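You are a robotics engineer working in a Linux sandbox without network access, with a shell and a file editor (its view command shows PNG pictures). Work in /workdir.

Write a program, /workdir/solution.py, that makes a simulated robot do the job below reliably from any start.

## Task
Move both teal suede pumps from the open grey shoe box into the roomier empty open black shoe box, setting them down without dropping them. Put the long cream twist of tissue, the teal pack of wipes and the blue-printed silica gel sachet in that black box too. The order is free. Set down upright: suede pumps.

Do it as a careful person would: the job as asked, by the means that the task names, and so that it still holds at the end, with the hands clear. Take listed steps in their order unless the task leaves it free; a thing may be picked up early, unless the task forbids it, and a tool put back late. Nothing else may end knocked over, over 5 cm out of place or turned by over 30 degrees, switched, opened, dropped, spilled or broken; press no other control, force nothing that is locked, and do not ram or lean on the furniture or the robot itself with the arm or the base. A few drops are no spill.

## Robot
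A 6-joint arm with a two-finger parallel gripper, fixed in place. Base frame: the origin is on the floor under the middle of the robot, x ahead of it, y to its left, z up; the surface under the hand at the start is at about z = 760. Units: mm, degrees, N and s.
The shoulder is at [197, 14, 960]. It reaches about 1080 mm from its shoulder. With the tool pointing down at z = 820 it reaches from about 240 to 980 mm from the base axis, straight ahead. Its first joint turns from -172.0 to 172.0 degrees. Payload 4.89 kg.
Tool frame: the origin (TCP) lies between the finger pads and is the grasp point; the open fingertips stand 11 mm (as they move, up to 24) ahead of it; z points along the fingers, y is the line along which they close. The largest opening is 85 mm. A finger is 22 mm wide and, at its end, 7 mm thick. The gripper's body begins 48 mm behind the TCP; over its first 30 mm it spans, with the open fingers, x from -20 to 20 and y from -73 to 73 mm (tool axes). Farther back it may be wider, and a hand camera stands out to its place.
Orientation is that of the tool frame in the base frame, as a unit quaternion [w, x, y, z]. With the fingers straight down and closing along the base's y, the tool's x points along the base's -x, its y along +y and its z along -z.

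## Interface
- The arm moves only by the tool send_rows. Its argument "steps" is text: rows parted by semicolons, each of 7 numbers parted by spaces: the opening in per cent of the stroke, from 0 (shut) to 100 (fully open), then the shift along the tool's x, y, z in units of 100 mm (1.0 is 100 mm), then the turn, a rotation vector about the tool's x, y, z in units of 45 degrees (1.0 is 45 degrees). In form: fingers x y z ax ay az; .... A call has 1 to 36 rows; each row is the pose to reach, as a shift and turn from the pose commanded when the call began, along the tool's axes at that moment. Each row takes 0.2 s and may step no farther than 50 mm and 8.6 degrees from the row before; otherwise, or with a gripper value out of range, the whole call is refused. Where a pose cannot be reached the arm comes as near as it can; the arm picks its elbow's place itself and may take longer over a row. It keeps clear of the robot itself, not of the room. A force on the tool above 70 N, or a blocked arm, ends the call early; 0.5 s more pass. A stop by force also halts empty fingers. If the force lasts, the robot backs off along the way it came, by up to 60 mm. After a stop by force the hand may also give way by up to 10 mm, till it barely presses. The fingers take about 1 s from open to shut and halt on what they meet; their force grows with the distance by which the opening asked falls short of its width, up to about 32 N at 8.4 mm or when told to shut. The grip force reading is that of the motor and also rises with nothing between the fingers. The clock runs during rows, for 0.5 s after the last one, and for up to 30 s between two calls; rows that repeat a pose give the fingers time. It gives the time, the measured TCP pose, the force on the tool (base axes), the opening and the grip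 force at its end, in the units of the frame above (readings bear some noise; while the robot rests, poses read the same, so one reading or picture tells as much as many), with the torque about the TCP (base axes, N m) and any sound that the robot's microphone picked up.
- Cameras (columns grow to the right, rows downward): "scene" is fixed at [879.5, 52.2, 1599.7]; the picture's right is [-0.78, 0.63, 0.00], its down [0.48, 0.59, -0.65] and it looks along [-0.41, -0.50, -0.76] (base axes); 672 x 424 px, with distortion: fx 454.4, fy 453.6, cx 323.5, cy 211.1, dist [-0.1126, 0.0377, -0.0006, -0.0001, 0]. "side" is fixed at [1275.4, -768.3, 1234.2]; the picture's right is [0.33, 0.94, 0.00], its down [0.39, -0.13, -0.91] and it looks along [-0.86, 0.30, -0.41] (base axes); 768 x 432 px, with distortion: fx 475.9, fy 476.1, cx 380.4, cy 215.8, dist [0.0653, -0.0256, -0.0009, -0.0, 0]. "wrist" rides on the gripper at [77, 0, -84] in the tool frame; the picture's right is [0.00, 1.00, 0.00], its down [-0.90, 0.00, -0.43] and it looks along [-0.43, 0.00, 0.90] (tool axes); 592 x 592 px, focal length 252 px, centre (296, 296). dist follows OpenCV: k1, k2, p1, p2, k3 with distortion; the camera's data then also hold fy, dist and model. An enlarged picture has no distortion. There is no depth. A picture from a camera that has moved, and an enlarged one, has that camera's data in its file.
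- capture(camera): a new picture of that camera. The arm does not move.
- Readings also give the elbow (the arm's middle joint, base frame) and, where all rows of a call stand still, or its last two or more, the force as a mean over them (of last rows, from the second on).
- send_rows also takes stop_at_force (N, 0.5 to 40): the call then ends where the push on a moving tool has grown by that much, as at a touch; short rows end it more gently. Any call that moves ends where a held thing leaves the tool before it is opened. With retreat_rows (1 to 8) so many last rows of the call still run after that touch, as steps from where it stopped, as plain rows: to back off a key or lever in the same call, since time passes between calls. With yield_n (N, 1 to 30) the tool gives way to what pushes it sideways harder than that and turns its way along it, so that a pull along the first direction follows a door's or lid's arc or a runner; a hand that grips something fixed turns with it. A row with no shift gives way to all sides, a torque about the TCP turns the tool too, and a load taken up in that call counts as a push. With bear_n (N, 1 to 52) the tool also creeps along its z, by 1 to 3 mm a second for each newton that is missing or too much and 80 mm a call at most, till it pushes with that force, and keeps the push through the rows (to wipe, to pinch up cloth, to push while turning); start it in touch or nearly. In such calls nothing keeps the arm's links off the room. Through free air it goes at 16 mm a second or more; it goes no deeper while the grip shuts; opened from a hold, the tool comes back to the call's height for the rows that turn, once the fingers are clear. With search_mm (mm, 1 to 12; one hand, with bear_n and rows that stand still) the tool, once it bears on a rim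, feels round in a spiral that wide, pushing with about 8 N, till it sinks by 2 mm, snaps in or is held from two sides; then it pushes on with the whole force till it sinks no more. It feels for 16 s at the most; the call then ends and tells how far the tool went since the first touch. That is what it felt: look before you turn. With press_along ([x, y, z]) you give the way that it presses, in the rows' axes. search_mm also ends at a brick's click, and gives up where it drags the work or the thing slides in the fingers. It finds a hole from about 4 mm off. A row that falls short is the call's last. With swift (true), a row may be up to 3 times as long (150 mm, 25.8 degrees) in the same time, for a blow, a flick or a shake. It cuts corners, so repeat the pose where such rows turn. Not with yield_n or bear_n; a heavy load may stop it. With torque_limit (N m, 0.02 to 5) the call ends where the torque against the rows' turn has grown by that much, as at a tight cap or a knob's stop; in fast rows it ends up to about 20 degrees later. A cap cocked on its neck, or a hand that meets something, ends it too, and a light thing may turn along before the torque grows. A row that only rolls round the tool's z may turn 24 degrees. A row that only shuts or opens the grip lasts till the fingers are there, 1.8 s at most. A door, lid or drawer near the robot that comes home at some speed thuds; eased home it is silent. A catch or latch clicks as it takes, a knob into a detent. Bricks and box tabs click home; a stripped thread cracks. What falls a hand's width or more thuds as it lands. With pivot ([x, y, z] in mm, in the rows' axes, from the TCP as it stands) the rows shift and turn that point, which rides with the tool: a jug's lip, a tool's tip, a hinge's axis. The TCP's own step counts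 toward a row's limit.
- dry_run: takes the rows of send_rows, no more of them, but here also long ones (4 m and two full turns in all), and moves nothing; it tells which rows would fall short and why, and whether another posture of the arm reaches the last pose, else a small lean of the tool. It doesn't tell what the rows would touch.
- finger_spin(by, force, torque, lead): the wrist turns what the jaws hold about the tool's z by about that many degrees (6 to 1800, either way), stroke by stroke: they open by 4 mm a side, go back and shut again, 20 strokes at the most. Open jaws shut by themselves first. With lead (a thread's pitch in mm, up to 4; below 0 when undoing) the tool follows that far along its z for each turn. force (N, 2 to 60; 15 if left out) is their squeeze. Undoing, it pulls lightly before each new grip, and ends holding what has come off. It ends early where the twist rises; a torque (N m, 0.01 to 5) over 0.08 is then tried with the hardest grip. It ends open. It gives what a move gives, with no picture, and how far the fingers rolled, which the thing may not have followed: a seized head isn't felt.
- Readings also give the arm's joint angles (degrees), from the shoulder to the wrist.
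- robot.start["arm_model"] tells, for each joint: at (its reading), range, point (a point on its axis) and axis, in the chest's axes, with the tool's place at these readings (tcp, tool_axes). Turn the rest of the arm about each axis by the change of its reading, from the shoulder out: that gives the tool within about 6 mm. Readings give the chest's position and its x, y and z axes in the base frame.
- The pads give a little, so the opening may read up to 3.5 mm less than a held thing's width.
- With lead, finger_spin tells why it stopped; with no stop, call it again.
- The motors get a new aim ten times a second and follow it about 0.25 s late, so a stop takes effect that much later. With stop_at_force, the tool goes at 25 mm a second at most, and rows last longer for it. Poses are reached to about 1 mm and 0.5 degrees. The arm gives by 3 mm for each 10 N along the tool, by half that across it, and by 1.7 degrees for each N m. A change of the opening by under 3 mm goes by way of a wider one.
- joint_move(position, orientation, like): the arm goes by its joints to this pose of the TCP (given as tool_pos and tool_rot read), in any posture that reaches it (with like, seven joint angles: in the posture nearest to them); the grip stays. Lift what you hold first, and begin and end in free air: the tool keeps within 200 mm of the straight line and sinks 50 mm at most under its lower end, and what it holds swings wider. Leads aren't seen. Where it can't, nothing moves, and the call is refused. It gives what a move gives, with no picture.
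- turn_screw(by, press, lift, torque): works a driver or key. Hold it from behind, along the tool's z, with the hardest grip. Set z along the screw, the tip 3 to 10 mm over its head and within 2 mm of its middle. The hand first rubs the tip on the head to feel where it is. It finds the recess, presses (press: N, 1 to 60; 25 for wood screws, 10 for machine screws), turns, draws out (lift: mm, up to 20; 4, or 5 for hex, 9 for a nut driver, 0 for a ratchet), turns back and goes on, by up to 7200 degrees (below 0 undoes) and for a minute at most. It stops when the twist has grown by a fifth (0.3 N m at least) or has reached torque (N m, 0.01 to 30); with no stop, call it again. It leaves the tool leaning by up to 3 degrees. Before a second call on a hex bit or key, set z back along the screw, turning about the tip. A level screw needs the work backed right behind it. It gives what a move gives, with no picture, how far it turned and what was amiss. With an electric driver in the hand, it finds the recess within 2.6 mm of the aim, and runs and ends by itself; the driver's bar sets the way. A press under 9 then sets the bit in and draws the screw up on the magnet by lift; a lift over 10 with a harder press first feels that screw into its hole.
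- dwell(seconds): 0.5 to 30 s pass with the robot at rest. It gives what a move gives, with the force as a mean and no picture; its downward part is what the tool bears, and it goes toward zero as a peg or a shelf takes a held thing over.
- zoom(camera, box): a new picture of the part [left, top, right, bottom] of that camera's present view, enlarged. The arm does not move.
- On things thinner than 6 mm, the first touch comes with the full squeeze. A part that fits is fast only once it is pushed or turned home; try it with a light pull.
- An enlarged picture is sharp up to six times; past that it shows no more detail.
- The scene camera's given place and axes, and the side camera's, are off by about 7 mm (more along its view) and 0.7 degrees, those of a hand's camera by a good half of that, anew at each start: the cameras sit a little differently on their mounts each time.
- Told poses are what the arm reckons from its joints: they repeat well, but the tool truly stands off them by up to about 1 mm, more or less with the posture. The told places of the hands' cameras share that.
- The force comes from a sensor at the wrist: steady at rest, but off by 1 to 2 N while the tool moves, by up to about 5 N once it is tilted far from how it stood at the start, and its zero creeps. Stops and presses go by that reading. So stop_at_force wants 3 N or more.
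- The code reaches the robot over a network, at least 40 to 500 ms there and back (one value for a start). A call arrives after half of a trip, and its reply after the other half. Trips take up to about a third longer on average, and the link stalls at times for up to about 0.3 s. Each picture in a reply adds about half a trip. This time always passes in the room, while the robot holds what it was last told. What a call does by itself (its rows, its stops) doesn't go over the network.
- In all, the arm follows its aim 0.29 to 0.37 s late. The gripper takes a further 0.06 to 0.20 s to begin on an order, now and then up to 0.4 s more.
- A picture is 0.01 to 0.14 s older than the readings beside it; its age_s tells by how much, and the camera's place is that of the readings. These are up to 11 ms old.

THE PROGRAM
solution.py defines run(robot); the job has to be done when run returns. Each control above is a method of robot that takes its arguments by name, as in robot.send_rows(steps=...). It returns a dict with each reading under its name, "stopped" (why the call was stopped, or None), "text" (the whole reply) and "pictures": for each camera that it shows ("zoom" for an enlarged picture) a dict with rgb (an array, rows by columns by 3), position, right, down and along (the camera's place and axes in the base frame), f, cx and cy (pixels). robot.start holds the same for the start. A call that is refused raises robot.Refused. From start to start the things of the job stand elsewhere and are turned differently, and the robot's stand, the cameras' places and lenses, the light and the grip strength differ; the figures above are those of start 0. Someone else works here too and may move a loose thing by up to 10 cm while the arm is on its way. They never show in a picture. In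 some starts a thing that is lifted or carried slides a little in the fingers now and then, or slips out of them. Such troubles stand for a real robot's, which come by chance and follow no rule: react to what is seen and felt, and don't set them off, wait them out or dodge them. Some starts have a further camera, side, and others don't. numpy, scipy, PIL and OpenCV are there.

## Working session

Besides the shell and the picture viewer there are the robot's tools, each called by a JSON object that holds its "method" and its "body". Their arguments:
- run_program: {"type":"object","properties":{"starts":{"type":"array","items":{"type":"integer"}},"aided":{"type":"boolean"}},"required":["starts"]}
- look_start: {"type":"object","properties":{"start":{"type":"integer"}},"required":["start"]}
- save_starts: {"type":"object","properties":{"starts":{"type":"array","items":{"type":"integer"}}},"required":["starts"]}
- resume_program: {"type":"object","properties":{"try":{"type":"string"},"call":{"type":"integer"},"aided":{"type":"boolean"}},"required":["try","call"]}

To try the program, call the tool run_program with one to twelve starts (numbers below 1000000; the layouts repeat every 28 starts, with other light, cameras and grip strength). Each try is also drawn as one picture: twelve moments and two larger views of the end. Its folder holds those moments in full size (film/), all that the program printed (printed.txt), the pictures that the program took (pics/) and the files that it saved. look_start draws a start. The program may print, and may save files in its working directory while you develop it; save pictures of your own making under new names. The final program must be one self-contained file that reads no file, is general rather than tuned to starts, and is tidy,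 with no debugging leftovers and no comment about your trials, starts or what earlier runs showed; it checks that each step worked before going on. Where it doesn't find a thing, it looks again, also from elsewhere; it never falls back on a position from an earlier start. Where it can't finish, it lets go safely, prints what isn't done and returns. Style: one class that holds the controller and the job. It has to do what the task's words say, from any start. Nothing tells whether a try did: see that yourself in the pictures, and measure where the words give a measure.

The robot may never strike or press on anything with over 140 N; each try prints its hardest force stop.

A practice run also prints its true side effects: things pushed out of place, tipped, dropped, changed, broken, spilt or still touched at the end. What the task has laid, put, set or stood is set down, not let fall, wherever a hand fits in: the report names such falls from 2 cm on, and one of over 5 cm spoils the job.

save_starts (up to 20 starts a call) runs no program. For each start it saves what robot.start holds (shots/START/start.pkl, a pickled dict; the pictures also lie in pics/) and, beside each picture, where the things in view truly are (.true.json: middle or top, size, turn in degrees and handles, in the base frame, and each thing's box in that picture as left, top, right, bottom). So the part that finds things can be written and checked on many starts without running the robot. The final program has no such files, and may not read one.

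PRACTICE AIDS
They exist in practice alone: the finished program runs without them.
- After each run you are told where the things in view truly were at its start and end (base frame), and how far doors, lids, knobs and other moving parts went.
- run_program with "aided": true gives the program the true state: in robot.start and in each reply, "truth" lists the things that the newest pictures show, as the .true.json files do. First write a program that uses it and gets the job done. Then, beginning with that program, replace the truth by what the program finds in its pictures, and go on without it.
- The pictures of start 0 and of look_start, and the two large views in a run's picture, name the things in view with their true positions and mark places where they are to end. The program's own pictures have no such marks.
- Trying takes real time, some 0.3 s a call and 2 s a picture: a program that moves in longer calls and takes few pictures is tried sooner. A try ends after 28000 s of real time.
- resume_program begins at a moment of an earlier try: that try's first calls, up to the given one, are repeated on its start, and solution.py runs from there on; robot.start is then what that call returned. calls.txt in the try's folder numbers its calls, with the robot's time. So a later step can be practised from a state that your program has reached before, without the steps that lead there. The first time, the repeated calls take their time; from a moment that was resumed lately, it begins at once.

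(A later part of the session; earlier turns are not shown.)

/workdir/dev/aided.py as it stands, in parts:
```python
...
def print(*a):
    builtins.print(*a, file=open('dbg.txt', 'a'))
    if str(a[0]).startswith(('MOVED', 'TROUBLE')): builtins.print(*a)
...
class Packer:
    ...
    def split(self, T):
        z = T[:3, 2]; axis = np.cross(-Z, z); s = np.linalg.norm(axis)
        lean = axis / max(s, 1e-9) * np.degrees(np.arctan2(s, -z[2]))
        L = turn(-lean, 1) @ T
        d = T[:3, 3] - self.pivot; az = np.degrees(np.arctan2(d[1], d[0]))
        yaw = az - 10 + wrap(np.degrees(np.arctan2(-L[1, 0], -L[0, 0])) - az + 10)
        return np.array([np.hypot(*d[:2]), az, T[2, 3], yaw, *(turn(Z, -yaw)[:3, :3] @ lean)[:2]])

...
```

View /workdir/dev/t.png

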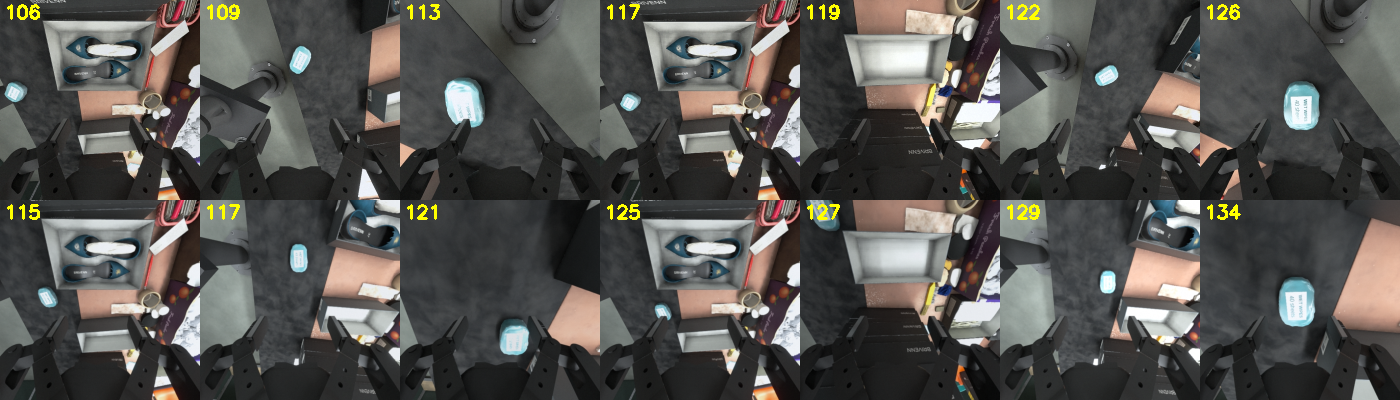

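{"method": "run_program", "body": {"starts": [979922,460330,407744,872253,272286,808436,646952,304611,447665,456818,912942,290070]}}

```text
start 979922: the program ran to its end; ended at 318 s after 102 calls; force stops 0; side effects: none; picture: runs/026_start979922/film.png
truly, at the start (base frame, mm): left suede pump middle [536.0, -633.0, 803.0], turned 52.0 degrees; black shoe box top [742.0, -389.0, 762.0], turned -137.0 degrees; right suede pump middle [506.0, -682.0, 803.0], turned -128.0 degrees; tissue twist middle [270.0, -562.0, 777.0], turned -45.0 degrees; leather pump box middle [742.0, -389.0, 809.0], turned -137.0 degrees; sealed wipes pack middle [485.0, -343.0, 773.0], turned -55.0 degrees; silica gel sachet middle [719.0, -73.0, 762.0], turned -153.0 degrees; shoe box lid middle [285.0, -839.0, 1088.0], turned -135.0 degrees; packed size 39 shoe box middle [285.0, -839.0, 1073.0], turned -135.0 degrees; shoe box lid middle [276.0, -845.0, 998.0], turned -135.0 degrees; shoe box middle [276.0, -845.0, 983.0], turned -135.0 degrees; shoe box lid middle [275.0, -848.0, 909.0], turned -135.0 degrees; shoe box middle [275.0, -848.0, 893.0], turned -135.0 degrees; shoe box lid middle [270.0, -851.0, 819.0], turned -136.0 degrees; shoe box middle [270.0, -851.0, 804.0], turned -136.0 degrees
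truly, at the end (base frame, mm): left suede pump middle [770.0, -364.0, 803.0], turned 41.0 degrees; black shoe box top [742.0, -388.0, 762.0], turned -137.0 degrees; right suede pump middle [712.0, -415.0, 803.0], turned -138.0 degrees; tissue twist middle [788.0, -392.0, 810.0], turned -48.0 degrees; leather pump box middle [742.0, -388.0, 809.0], turned -137.0 degrees; sealed wipes pack middle [719.0, -410.0, 801.0], turned 46.0 degrees; silica gel sachet middle [679.0, -384.0, 764.0], turned -47.0 degrees; bottle cap middle [778.0, -659.0, 877.0], turned -135.0 degrees; shoe box lid middle [888.0, -247.0, 909.0], turned -136.0 degrees; shoe box middle [888.0, -247.0, 893.0], turned -135.0 degrees; small bottle middle [778.0, -659.0, 821.0], turned -135.0 degrees; polishing rag middle [678.0, -645.0, 764.0], its own corners [[601.0, -606.0, 766.0], [639.0, -568.0, 766.0], [746.0, -684.0, 784.0], [712.0, -717.0, 772.0]], 34% lying open; pen middle [847.0, -573.0, 764.0], turned -137.0 degrees; shoe box lid middle [887.0, -244.0, 819.0], turned -136.0 degrees; tape roll middle [778.0, -659.0, 782.0], turned -135.0 degrees; shoe box middle [521.0, -659.0, 809.0], turned -131.0 degrees
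Done: all five things lie in the black box and the pumps stand upright.

start 460330: the program ran to its end; ended at 285 s after 100 calls; force stops 0; side effects: none; picture: runs/026_start460330/film.png
truly, at the start (base frame, mm): left suede pump middle [572.0, -597.0, 803.0], turned 52.0 degrees; black shoe box top [777.0, -354.0, 762.0], turned -137.0 degrees; right suede pump middle [542.0, -647.0, 803.0], turned -128.0 degrees; tissue twist middle [229.0, -376.0, 777.0], turned 83.0 degrees; leather pump box middle [777.0, -354.0, 809.0], turned -137.0 degrees; sealed wipes pack middle [487.0, -321.0, 773.0], turned -139.0 degrees; silica gel sachet middle [696.0, -75.0, 762.0], turned 111.0 degrees; shoe box lid middle [923.0, -211.0, 909.0], turned -136.0 degrees; shoe box middle [923.0, -211.0, 893.0], turned -135.0 degrees; shoe box lid middle [923.0, -208.0, 819.0], turned -136.0 degrees
truly, at the end (base frame, mm): left suede pump middle [806.0, -329.0, 803.0], turned 41.0 degrees; black shoe box top [777.0, -353.0, 762.0], turned -137.0 degrees; right suede pump middle [749.0, -381.0, 803.0], turned -138.0 degrees; tissue twist middle [821.0, -356.0, 810.0], turned 130.0 degrees; leather pump box middle [777.0, -353.0, 809.0], turned -137.0 degrees; sealed wipes pack middle [757.0, -376.0, 801.0], turned 47.0 degrees; silica gel sachet middle [715.0, -351.0, 764.0], turned -137.0 degrees; bottle cap middle [813.0, -624.0, 877.0], turned -135.0 degrees; shoe box lid middle [923.0, -211.0, 909.0], turned -136.0 degrees; shoe box middle [923.0, -211.0, 893.0], turned -135.0 degrees; small bottle middle [813.0, -624.0, 821.0], turned -135.0 degrees; polishing rag middle [713.0, -610.0, 764.0], its own corners [[636.0, -571.0, 766.0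], [675.0, -532.0, 766.0], [781.0, -649.0, 784.0], [747.0, -682.0, 772.0]], 34% lying open; pen middle [882.0, -538.0, 764.0], turned -137.0 degrees; shoe box lid middle [923.0, -208.0, 819.0], turned -136.0 degrees; tape roll middle [813.0, -624.0, 782.0], turned -135.0 degrees; shoe box middle [556.0, -623.0, 809.0], turned -131.0 degrees
Done: all five things lie in the black box and the pumps stand upright.

start 407744: the program ran to its end; ended at 262 s after 99 calls; force stops 0; side effects: none; picture: runs/026_start407744/film.png
truly, at the start (base frame, mm): left suede pump middle [607.0, -633.0, 803.0], turned 52.0 degrees; black shoe box top [812.0, -390.0, 762.0], turned -138.0 degrees; right suede pump middle [577.0, -682.0, 803.0], turned -128.0 degrees; tissue twist middle [280.0, -364.0, 777.0], turned -142.0 degrees; leather pump box middle [812.0, -390.0, 809.0], turned -138.0 degrees; sealed wipes pack middle [561.0, -242.0, 773.0], turned -38.0 degrees; silica gel sachet middle [566.0, -86.0, 762.0], turned 137.0 degrees
truly, at the end (base frame, mm): left suede pump middle [843.0, -361.0, 803.0], turned 40.0 degrees; black shoe box top [813.0, -387.0, 762.0], turned -137.0 degrees; right suede pump middle [784.0, -413.0, 803.0], turned -138.0 degrees; tissue twist middle [863.0, -389.0, 811.0], turned -49.0 degrees; leather pump box middle [813.0, -387.0, 809.0], turned -137.0 degrees; sealed wipes pack middle [793.0, -408.0, 801.0], turned 47.0 degrees; silica gel sachet middle [753.0, -380.0, 764.0], turned -137.0 degrees; bottle cap middle [849.0, -659.0, 877.0], turned -135.0 degrees; shoe box lid middle [959.0, -247.0, 909.0], turned -136.0 degrees; shoe box middle [958.0, -247.0, 893.0], turned -135.0 degrees; small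 bottle middle [849.0, -659.0, 821.0], turned -135.0 degrees; polishing rag middle [749.0, -645.0, 764.0], its own corners [[672.0, -607.0, 766.0], [710.0, -568.0, 766.0], [816.0, -684.0, 784.0], [783.0, -717.0, 772.0]], 34% lying open; pen middle [918.0, -573.0, 764.0], turned -137.0 degrees; shoe box lid middle [958.0, -244.0, 819.0], turned -136.0 degrees; tape roll middle [849.0, -659.0, 782.0], turned -135.0 degrees; shoe box middle [594.0, -658.0, 809.0], turned -132.0 degrees
Done: all five things lie in the black box and the pumps stand upright.

start 872253: the program ran to its end; ended at 267 s after 100 calls; force stops 0; side effects: none; picture: runs/026_start872253/film.png
truly, at the start (base frame, mm): left suede pump middle [536.0, -633.0, 803.0], turned 52.0 degrees; black shoe box top [722.0, -401.0, 762.0], turned 51.0 degrees; right suede pump middle [506.0, -682.0, 803.0], turned -128.0 degrees; tissue twist middle [323.0, -338.0, 777.0], turned 89.0 degrees; leather pump box middle [722.0, -401.0, 809.0], turned 51.0 degrees; sealed wipes pack middle [476.0, -103.0, 773.0], turned 74.0 degrees; silica gel sachet middle [531.0, -237.0, 762.0], turned 8.0 degrees; shoe box lid middle [285.0, -839.0, 1088.0], turned -135.0 degrees; packed size 39 shoe box middle [285.0, -839.0, 1073.0], turned -135.0 degrees; shoe box lid middle [276.0, -845.0, 998.0], turned -135.0 degrees; shoe box middle [276.0, -845.0, 983.0], turned -135.0 degrees; shoe box lid middle [275.0, -848.0, 909.0], turned -135.0 degrees; shoe box middle [275.0, -848.0, 893.0], turned -135.0 degrees; shoe box lid middle [270.0, -851.0, 819.0], turned -136.0 degrees; shoe box middle [270.0, -851.0, 804.0], turned -136.0 degrees
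truly, at the end (base frame, mm): left suede pump middle [749.0, -370.0, 803.0], turned 48.0 degrees; black shoe box top [722.0, -400.0, 762.0], turned 51.0 degrees; right suede pump middle [702.0, -427.0, 803.0], turned -127.0 degrees; tissue twist middle [771.0, -396.0, 810.0], turned 137.0 degrees; leather pump box middle [722.0, -400.0, 809.0], turned 51.0 degrees; sealed wipes pack middle [706.0, -425.0, 801.0], turned 54.0 degrees; silica gel sachet middle [668.0, -397.0, 764.0], turned 141.0 degrees; bottle cap middle [778.0, -659.0, 877.0], turned -135.0 degrees; small bottle middle [778.0, -659.0, 821.0], turned -135.0 degrees; shoe box lid middle [888.0, -247.0, 909.0], turned -136.0 degrees; polishing rag middle [678.0, -645.0, 764.0], its own corners [[601.0, -606.0, 766.0], [639.0, -568.0, 766.0], [746.0, -684.0, 784.0], [712.0, -717.0, 772.0]], 34% lying open; shoe box middle [888.0, -247.0, 893.0], turned -135.0 degrees; tape roll middle [778.0, -659.0, 782.0], turned -135.0 degrees; pen middle [847.0, -573.0, 764.0], turned -137.0 degrees; shoe box middle [523.0, -657.0, 809.0], turned -132.0 degrees; shoe box lid middle [887.0, -244.0, 819.0], turned -136.0 degrees
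Done: all five things lie in the black box and the pumps stand upright.

start 272286: the program ran to its end; ended at 276 s after 100 calls; force stops 0; side effects: none; picture: runs/026_start272286/film.png
truly, at the start (base frame, mm): left suede pump middle [572.0, -668.0, 803.0], turned 52.0 degrees; black shoe box top [704.0, -480.0, 762.0], turned -133.0 degrees; right suede pump middle [542.0, -718.0, 803.0], turned -128.0 degrees; tissue twist middle [366.0, -292.0, 777.0], turned 29.0 degrees; leather pump box middle [704.0, -480.0, 809.0], turned -133.0 degrees; sealed wipes pack middle [321.0, -471.0, 773.0], turned -81.0 degrees; silica gel sachet middle [664.0, -104.0, 762.0], turned 145.0 degrees
truly, at the end (base frame, mm): left suede pump middle [730.0, -452.0, 803.0], turned 45.0 degrees; black shoe box top [703.0, -478.0, 762.0], turned -132.0 degrees; right suede pump middle [676.0, -509.0, 803.0], turned -133.0 degrees; tissue twist middle [747.0, -478.0, 809.0], turned 129.0 degrees; leather pump box middle [703.0, -478.0, 809.0], turned -132.0 degrees; sealed wipes pack middle [683.0, -502.0, 801.0], turned -134.0 degrees; silica gel sachet middle [757.0, -486.0, 764.0], turned 48.0 degrees; bottle cap middle [813.0, -694.0, 877.0], turned -135.0 degrees; shoe box middle [557.0, -694.0, 809.0], turned -131.0 degrees; polishing rag middle [713.0, -681.0, 764.0], its own corners [[636.0, -642.0, 766.0], [675.0, -603.0, 766.0], [781.0, -720.0, 784.0], [747.0, -752.0, 772.0]], 34% lying open; small bottle middle [813.0, -694.0, 821.0], turned -135.0 degrees; tape roll middle [813.0, -694.0, 782.0], turned -135.0 degrees; pen middle [882.0, -609.0, 764.0], turned -137.0 degrees; cotton pad middle [792.0, -788.0, 786.0], its own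 corners [[785.0, -768.0, 783.0], [771.0, -795.0, 794.0], [798.0, -809.0, 787.0], [815.0, -780.0, 778.0]], 100% lying open; polish tin lid middle [747.0, -808.0, 781.0], turned -135.0 degrees; shoe box lid middle [923.0, -282.0, 909.0], turned -136.0 degrees
Done: all five things lie in the black box and the pumps stand upright.

start 808436: the program ran to its end; ended at 273 s after 100 calls; force stops 0; side effects: none; picture: runs/026_start808436/film.png
truly, at the start (base frame, mm): left suede pump middle [572.0, -668.0, 803.0], turned 52.0 degrees; black shoe box top [777.0, -425.0, 762.0], turned -137.0 degrees; right suede pump middle [542.0, -718.0, 803.0], turned -128.0 degrees; tissue twist middle [207.0, -525.0, 777.0], turned -130.0 degrees; leather pump box middle [777.0, -425.0, 809.0], turned -137.0 degrees; sealed wipes pack middle [485.0, -263.0, 773.0], turned -3.0 degrees; silica gel sachet middle [530.0, -119.0, 762.0], turned 171.0 degrees; shoe box lid middle [923.0, -282.0, 909.0], turned -136.0 degrees
truly, at the end (base frame, mm): left suede pump middle [806.0, -400.0, 803.0], turned 41.0 degrees; black shoe box top [777.0, -424.0, 762.0], turned -137.0 degrees; right suede pump middle [747.0, -450.0, 803.0], turned -139.0 degrees; tissue twist middle [822.0, -425.0, 809.0], turned -52.0 degrees; leather pump box middle [777.0, -424.0, 809.0], turned -137.0 degrees; sealed wipes pack middle [757.0, -444.0, 801.0], turned 45.0 degrees; silica gel sachet middle [714.0, -419.0, 764.0], turned -47.0 degrees; bottle cap middle [813.0, -694.0, 877.0], turned -135.0 degrees; shoe box lid middle [923.0, -282.0, 909.0], turned -136.0 degrees; shoe box middle [923.0, -282.0, 893.0], turned -135.0 degrees; small bottle middle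 [813.0, -694.0, 821.0], turned -135.0 degrees; polishing rag middle [713.0, -681.0, 764.0], its own corners [[636.0, -642.0, 766.0], [675.0, -603.0, 766.0], [781.0, -720.0, 784.0], [747.0, -752.0, 772.0]], 34% lying open; pen middle [882.0, -609.0, 764.0], turned -137.0 degrees; shoe box lid middle [923.0, -279.0, 819.0], turned -136.0 degrees; tape roll middle [813.0, -694.0, 782.0], turned -135.0 degrees; hang tag middle [978.0, -550.0, 789.0], turned -178.0 degrees
Done: all five things lie in the black box and the pumps stand upright.

start 646952: the program ran to its end; ended at 290 s after 100 calls; force stops 0; side effects: none; picture: runs/026_start646952/film.png
truly, at the start (base frame, mm): left suede pump middle [607.0, -703.0, 803.0], turned 52.0 degrees; black shoe box top [813.0, -460.0, 762.0], turned -137.0 degrees; right suede pump middle [577.0, -753.0, 803.0], turned -128.0 degrees; tissue twist middle [528.0, -408.0, 777.0], turned 138.0 degrees; leather pump box middle [813.0, -460.0, 809.0], turned -137.0 degrees; sealed wipes pack middle [533.0, -240.0, 773.0], turned -19.0 degrees; silica gel sachet middle [715.0, -91.0, 762.0], turned -32.0 degrees
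truly, at the end (base frame, mm): left suede pump middle [844.0, -432.0, 803.0], turned 39.0 degrees; black shoe box top [812.0, -459.0, 762.0], turned -137.0 degrees; right suede pump middle [784.0, -485.0, 803.0], turned -138.0 degrees; tissue twist middle [861.0, -460.0, 810.0], turned 129.0 degrees; leather pump box middle [812.0, -459.0, 809.0], turned -137.0 degrees; sealed wipes pack middle [792.0, -480.0, 801.0], turned 47.0 degrees; silica gel sachet middle [751.0, -452.0, 764.0], turned 42.0 degrees; bottle cap middle [849.0, -730.0, 877.0], turned -135.0 degrees; shoe box lid middle [959.0, -317.0, 909.0], turned -136.0 degrees; shoe box middle [958.0, -317.0, 893.0], turned -135.0 degrees; small bottle middle [849.0, -730.0, 821.0], turned -135.0 degrees; shoe box lid middle [958.0, -314.0, 819.0], turned -136.0 degrees; polishing rag middle [749.0, -716.0, 764.0], its own corners [[672.0, -677.0, 766.0], [710.0, -638.0, 766.0], [816.0, -755.0, 784.0], [783.0, -788.0, 772.0]], 34% lying open; pen middle [918.0, -644.0, 764.0], turned -137.0 degrees; tape roll middle [849.0, -730.0, 782.0], turned -135.0 degrees; shoe box middle [595.0, -727.0, 809.0], turned -132.0 degrees
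Done: all five things lie in the black box and the pumps stand upright.

start 304611: the program ran to its end; ended at 258 s after 101 calls; force stops 0; side effects: none; picture: runs/026_start304611/film.png
truly, at the start (base frame, mm): left suede pump middle [572.0, -668.0, 803.0], turned 52.0 degrees; black shoe box top [710.0, -434.0, 762.0], turned 40.0 degrees; right suede pump middle [542.0, -718.0, 803.0], turned -128.0 degrees; tissue twist middle [308.0, -348.0, 777.0], turned 61.0 degrees; leather pump box middle [710.0, -434.0, 809.0], turned 40.0 degrees; sealed wipes pack middle [463.0, -249.0, 773.0], turned -63.0 degrees; silica gel sachet middle [715.0, -85.0, 762.0], turned 7.0 degrees
truly, at the end (base frame, mm): left suede pump middle [742.0, -408.0, 803.0], turned 37.0 degrees; black shoe box top [710.0, -433.0, 762.0], turned 40.0 degrees; right suede pump middle [683.0, -456.0, 803.0], turned -139.0 degrees; tissue twist middle [758.0, -439.0, 811.0], turned 126.0 degrees; leather pump box middle [710.0, -433.0, 809.0], turned 40.0 degrees; sealed wipes pack middle [691.0, -454.0, 801.0], turned 44.0 degrees; silica gel sachet middle [649.0, -426.0, 764.0], turned 130.0 degrees; shoe box lid middle [923.0, -282.0, 909.0], turned -136.0 degrees; shoe box middle [923.0, -282.0, 893.0], turned -135.0 degrees; shoe box lid middle [923.0, -279.0, 819.0], turned -136.0 degrees; shoe box middle [923.0, -279.0, 804.0], turned -136.0 degrees; bottle cap middle [813.0, -694.0, 877.0], turned -135.0 degrees; touch-up crayon middle [1032.0, -486.0, 815.0], turned -147.0 degrees; hang tag middle [978.0, -550.0, 789.0], turned -178.0 degrees; pen middle [882.0, -609.0, 764.0], turned -137.0 degrees; shoe box lid middle [1062.0, -141.0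, 998.0], turned -135.0 degrees
Done: all five things lie in the black box and the pumps stand upright.

start 447665: the program ran to its end; ended at 284 s after 99 calls; force stops 0; side effects: none; picture: runs/026_start447665/film.png
truly, at the start (base frame, mm): left suede pump middle [536.0, -704.0, 803.0], turned 52.0 degrees; black shoe box top [634.0, -452.0, 762.0], turned -42.0 degrees; right suede pump middle [506.0, -753.0, 803.0], turned -128.0 degrees; tissue twist middle [194.0, -552.0, 777.0], turned -130.0 degrees; leather pump box middle [634.0, -452.0, 809.0], turned -42.0 degrees; sealed wipes pack middle [425.0, -382.0, 773.0], turned -99.0 degrees; silica gel sachet middle [636.0, -177.0, 762.0], turned 64.0 degrees
truly, at the end (base frame, mm): left suede pump middle [663.0, -479.0, 803.0], turned -44.0 degrees; black shoe box top [635.0, -452.0, 762.0], turned -42.0 degrees; right suede pump middle [605.0, -427.0, 803.0], turned 137.0 degrees; tissue twist middle [637.0, -501.0, 811.0], turned -133.0 degrees; leather pump box middle [635.0, -452.0, 809.0], turned -42.0 degrees; sealed wipes pack middle [613.0, -434.0, 801.0], turned -38.0 degrees; silica gel sachet middle [639.0, -397.0, 764.0], turned 138.0 degrees; bottle cap middle [778.0, -730.0, 877.0], turned -135.0 degrees; shoe box lid middle [888.0, -317.0, 909.0], turned -136.0 degrees; shoe box middle [888.0, -318.0, 893.0], turned -135.0 degrees; small bottle middle [778.0, -730.0, 821.0], turned -135.0 degrees; shoe box lid middle [887.0, -315.0, 819.0], turned -136.0 degrees; pen middle [847.0, -644.0, 764.0], turned -137.0 degrees; polishing rag middle [678.0, -716.0, 764.0], its own corners [[601.0, -677.0, 766.0], [639.0, -639.0, 766.0], [746.0, -755.0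, 784.0], [712.0, -788.0, 772.0]], 34% lying open; tape roll middle [778.0, -730.0, 782.0], turned -135.0 degrees; hang tag middle [942.0, -586.0, 789.0], turned -178.0 degrees
Done: all five things lie in the black box and the pumps stand upright.

start 456818: the program ran to its end; ended at 274 s after 99 calls; force stops 0; side effects: none; picture: runs/026_start456818/film.png
truly, at the start (base frame, mm): left suede pump middle [607.0, -703.0, 803.0], turned 52.0 degrees; black shoe box top [813.0, -460.0, 762.0], turned -137.0 degrees; right suede pump middle [577.0, -753.0, 803.0], turned -128.0 degrees; tissue twist middle [277.0, -598.0, 777.0], turned 54.0 degrees; leather pump box middle [813.0, -460.0, 809.0], turned -137.0 degrees; sealed wipes pack middle [511.0, -355.0, 773.0], turned 161.0 degrees; silica gel sachet middle [451.0, -237.0, 762.0], turned -64.0 degrees
truly, at the end (base frame, mm): left suede pump middle [843.0, -435.0, 803.0], turned 39.0 degrees; black shoe box top [813.0, -460.0, 762.0], turned -137.0 degrees; right suede pump middle [783.0, -487.0, 803.0], turned -138.0 degrees; tissue twist middle [858.0, -463.0, 810.0], turned 129.0 degrees; leather pump box middle [813.0, -460.0, 809.0], turned -137.0 degrees; sealed wipes pack middle [790.0, -483.0, 801.0], turned -139.0 degrees; silica gel sachet middle [749.0, -457.0, 764.0], turned 42.0 degrees; bottle cap middle [849.0, -730.0, 877.0], turned -135.0 degrees; shoe box lid middle [959.0, -317.0, 909.0], turned -136.0 degrees; shoe box middle [958.0, -317.0, 893.0], turned -135.0 degrees; small bottle middle [849.0, -730.0, 821.0], turned -135.0 degrees; polishing rag middle [749.0, -716.0, 764.0], its own corners [[672.0, -677.0, 766.0], [710.0, -638.0,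 766.0], [816.0, -755.0, 784.0], [783.0, -788.0, 772.0]], 34% lying open; shoe box lid middle [958.0, -314.0, 819.0], turned -136.0 degrees; pen middle [918.0, -644.0, 764.0], turned -137.0 degrees; tape roll middle [849.0, -730.0, 782.0], turned -135.0 degrees; shoe box middle [593.0, -728.0, 809.0], turned -132.0 degrees
Done: all five things lie in the black box and the pumps stand upright.

start 912942: the program ran to its end; ended at 265 s after 100 calls; force stops 0; side effects: none; picture: runs/026_start912942/film.png
truly, at the start (base frame, mm): left suede pump middle [537.0, -703.0, 803.0], turned 52.0 degrees; black shoe box top [614.0, -476.0, 762.0], turned 131.0 degrees; right suede pump middle [506.0, -753.0, 803.0], turned -128.0 degrees; tissue twist middle [342.0, -558.0, 777.0], turned 39.0 degrees; leather pump box middle [614.0, -476.0, 809.0], turned 131.0 degrees; sealed wipes pack middle [552.0, -172.0, 773.0], turned -174.0 degrees; silica gel sachet middle [487.0, -223.0, 762.0], turned 14.0 degrees
truly, at the end (base frame, mm): left suede pump middle [639.0, -507.0, 803.0], turned -51.0 degrees; black shoe box top [615.0, -477.0, 762.0], turned 131.0 degrees; right suede pump middle [592.0, -449.0, 803.0], turned 132.0 degrees; tissue twist middle [610.0, -523.0, 810.0], turned 37.0 degrees; leather pump box middle [615.0, -477.0, 809.0], turned 131.0 degrees; sealed wipes pack middle [595.0, -455.0, 801.0], turned 130.0 degrees; silica gel sachet middle [627.0, -423.0, 764.0], turned -50.0 degrees; bottle cap middle [778.0, -730.0, 877.0], turned -135.0 degrees; small bottle middle [778.0, -730.0, 821.0], turned -135.0 degrees; shoe box lid middle [888.0, -317.0, 909.0], turned -136.0 degrees; polishing rag middle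 [678.0, -716.0, 764.0], its own corners [[601.0, -677.0, 766.0], [639.0, -638.0, 766.0], [746.0, -755.0, 784.0], [712.0, -788.0, 772.0]], 34% lying open; tape roll middle [778.0, -730.0, 782.0], turned -135.0 degrees; shoe box middle [521.0, -729.0, 809.0], turned -131.0 degrees; pen middle [847.0, -644.0, 764.0], turned -137.0 degrees; shoe box middle [888.0, -317.0, 893.0], turned -135.0 degrees; shoe box lid middle [888.0, -314.0, 819.0], turned -136.0 degrees
Done: all five things lie in the black box and the pumps stand upright.

start 290070: the program ran to its end; ended at 260 s after 100 calls; force stops 0; side effects: none; picture: runs/026_start290070/film.png
truly, at the start (base frame, mm): left suede pump middle [537.0, -703.0, 803.0], turned 52.0 degrees; black shoe box top [642.0, -451.0, 762.0], turned -36.0 degrees; right suede pump middle [506.0, -753.0, 803.0], turned -128.0 degrees; tissue twist middle [307.0, -591.0, 777.0], turned 22.0 degrees; leather pump box middle [642.0, -451.0, 809.0], turned -36.0 degrees; sealed wipes pack middle [319.0, -401.0, 773.0], turned 114.0 degrees; silica gel sachet middle [385.0, -285.0, 762.0], turned -175.0 degrees
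truly, at the end (base frame, mm): left suede pump middle [673.0, -473.0, 803.0], turned -38.0 degrees; black shoe box top [644.0, -451.0, 762.0], turned -36.0 degrees; right suede pump middle [613.0, -426.0, 803.0], turned 143.0 degrees; tissue twist middle [649.0, -495.0, 810.0], turned 50.0 degrees; leather pump box middle [644.0, -451.0, 809.0], turned -36.0 degrees; sealed wipes pack middle [619.0, -433.0, 801.0], turned 142.0 degrees; silica gel sachet middle [644.0, -394.0, 764.0], turned -126.0 degrees; shoe box lid middle [888.0, -317.0, 909.0], turned -136.0 degrees; bottle cap middle [778.0, -730.0, 877.0], turned -135.0 degrees; shoe box middle [888.0, -317.0, 893.0], turned -135.0 degrees; shoe box lid middle [888.0, -314.0, 819.0], turned -136.0 degrees; small bottle middle [778.0, -730.0, 821.0], turned -135.0 degrees; pen middle [847.0, -644.0, 764.0], turned -137.0 degrees; polishing rag middle [678.0, -716.0, 764.0], its own corners [[601.0, -677.0, 766.0], [639.0, -638.0, 766.0], [746.0, -755.0, 784.0], [712.0, -788.0, 772.0]], 34% lying open; tape roll middle [778.0, -730.0, 782.0], turned -135.0 degrees; hang tag middle [943.0, -585.0, 789.0], turned -178.0 degrees
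Done: all five things lie in the black box and the pumps stand upright.
```

```bash
cd /workdir/dev && cmp core.py ../solution.py && cmp ../solution.py ../runs/026_start290070/solution.py && echo same; grep -c "print(" ../solution.py; tail -4 ../solution.py; python - <<'E'
import cv2,glob,numpy as np
ims=[]
for d in sorted(glob.glob('/workdir/runs/026_*')):
    f=sorted(glob.glob(d+'/pics/*wrist.png'))[-1]
    im=cv2.resize(cv2.imread(f)[50:400,120:470],(210,210),interpolation=cv2.INTER_AREA); cv2.putText(im,d.split('start')[1],(4,16),0,0.5,(0,255,255),2); ims.append(im)
cv2.imwrite('t.png',np.vstack([np.hstack(ims[i:i+6]) for i in (0,6)]))
E
```

```text
same
2


def run(robot):
    Packer(robot).run()
```

View /workdir/dev/t.png

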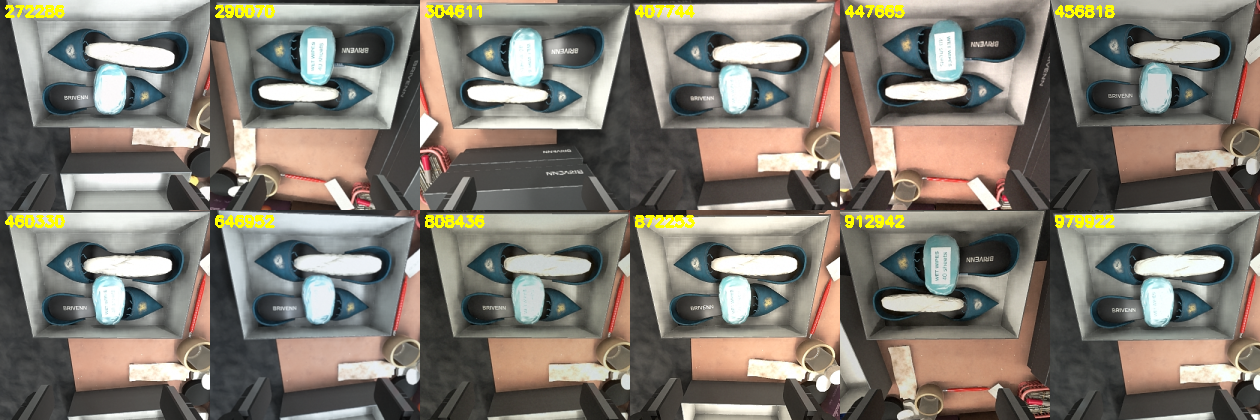

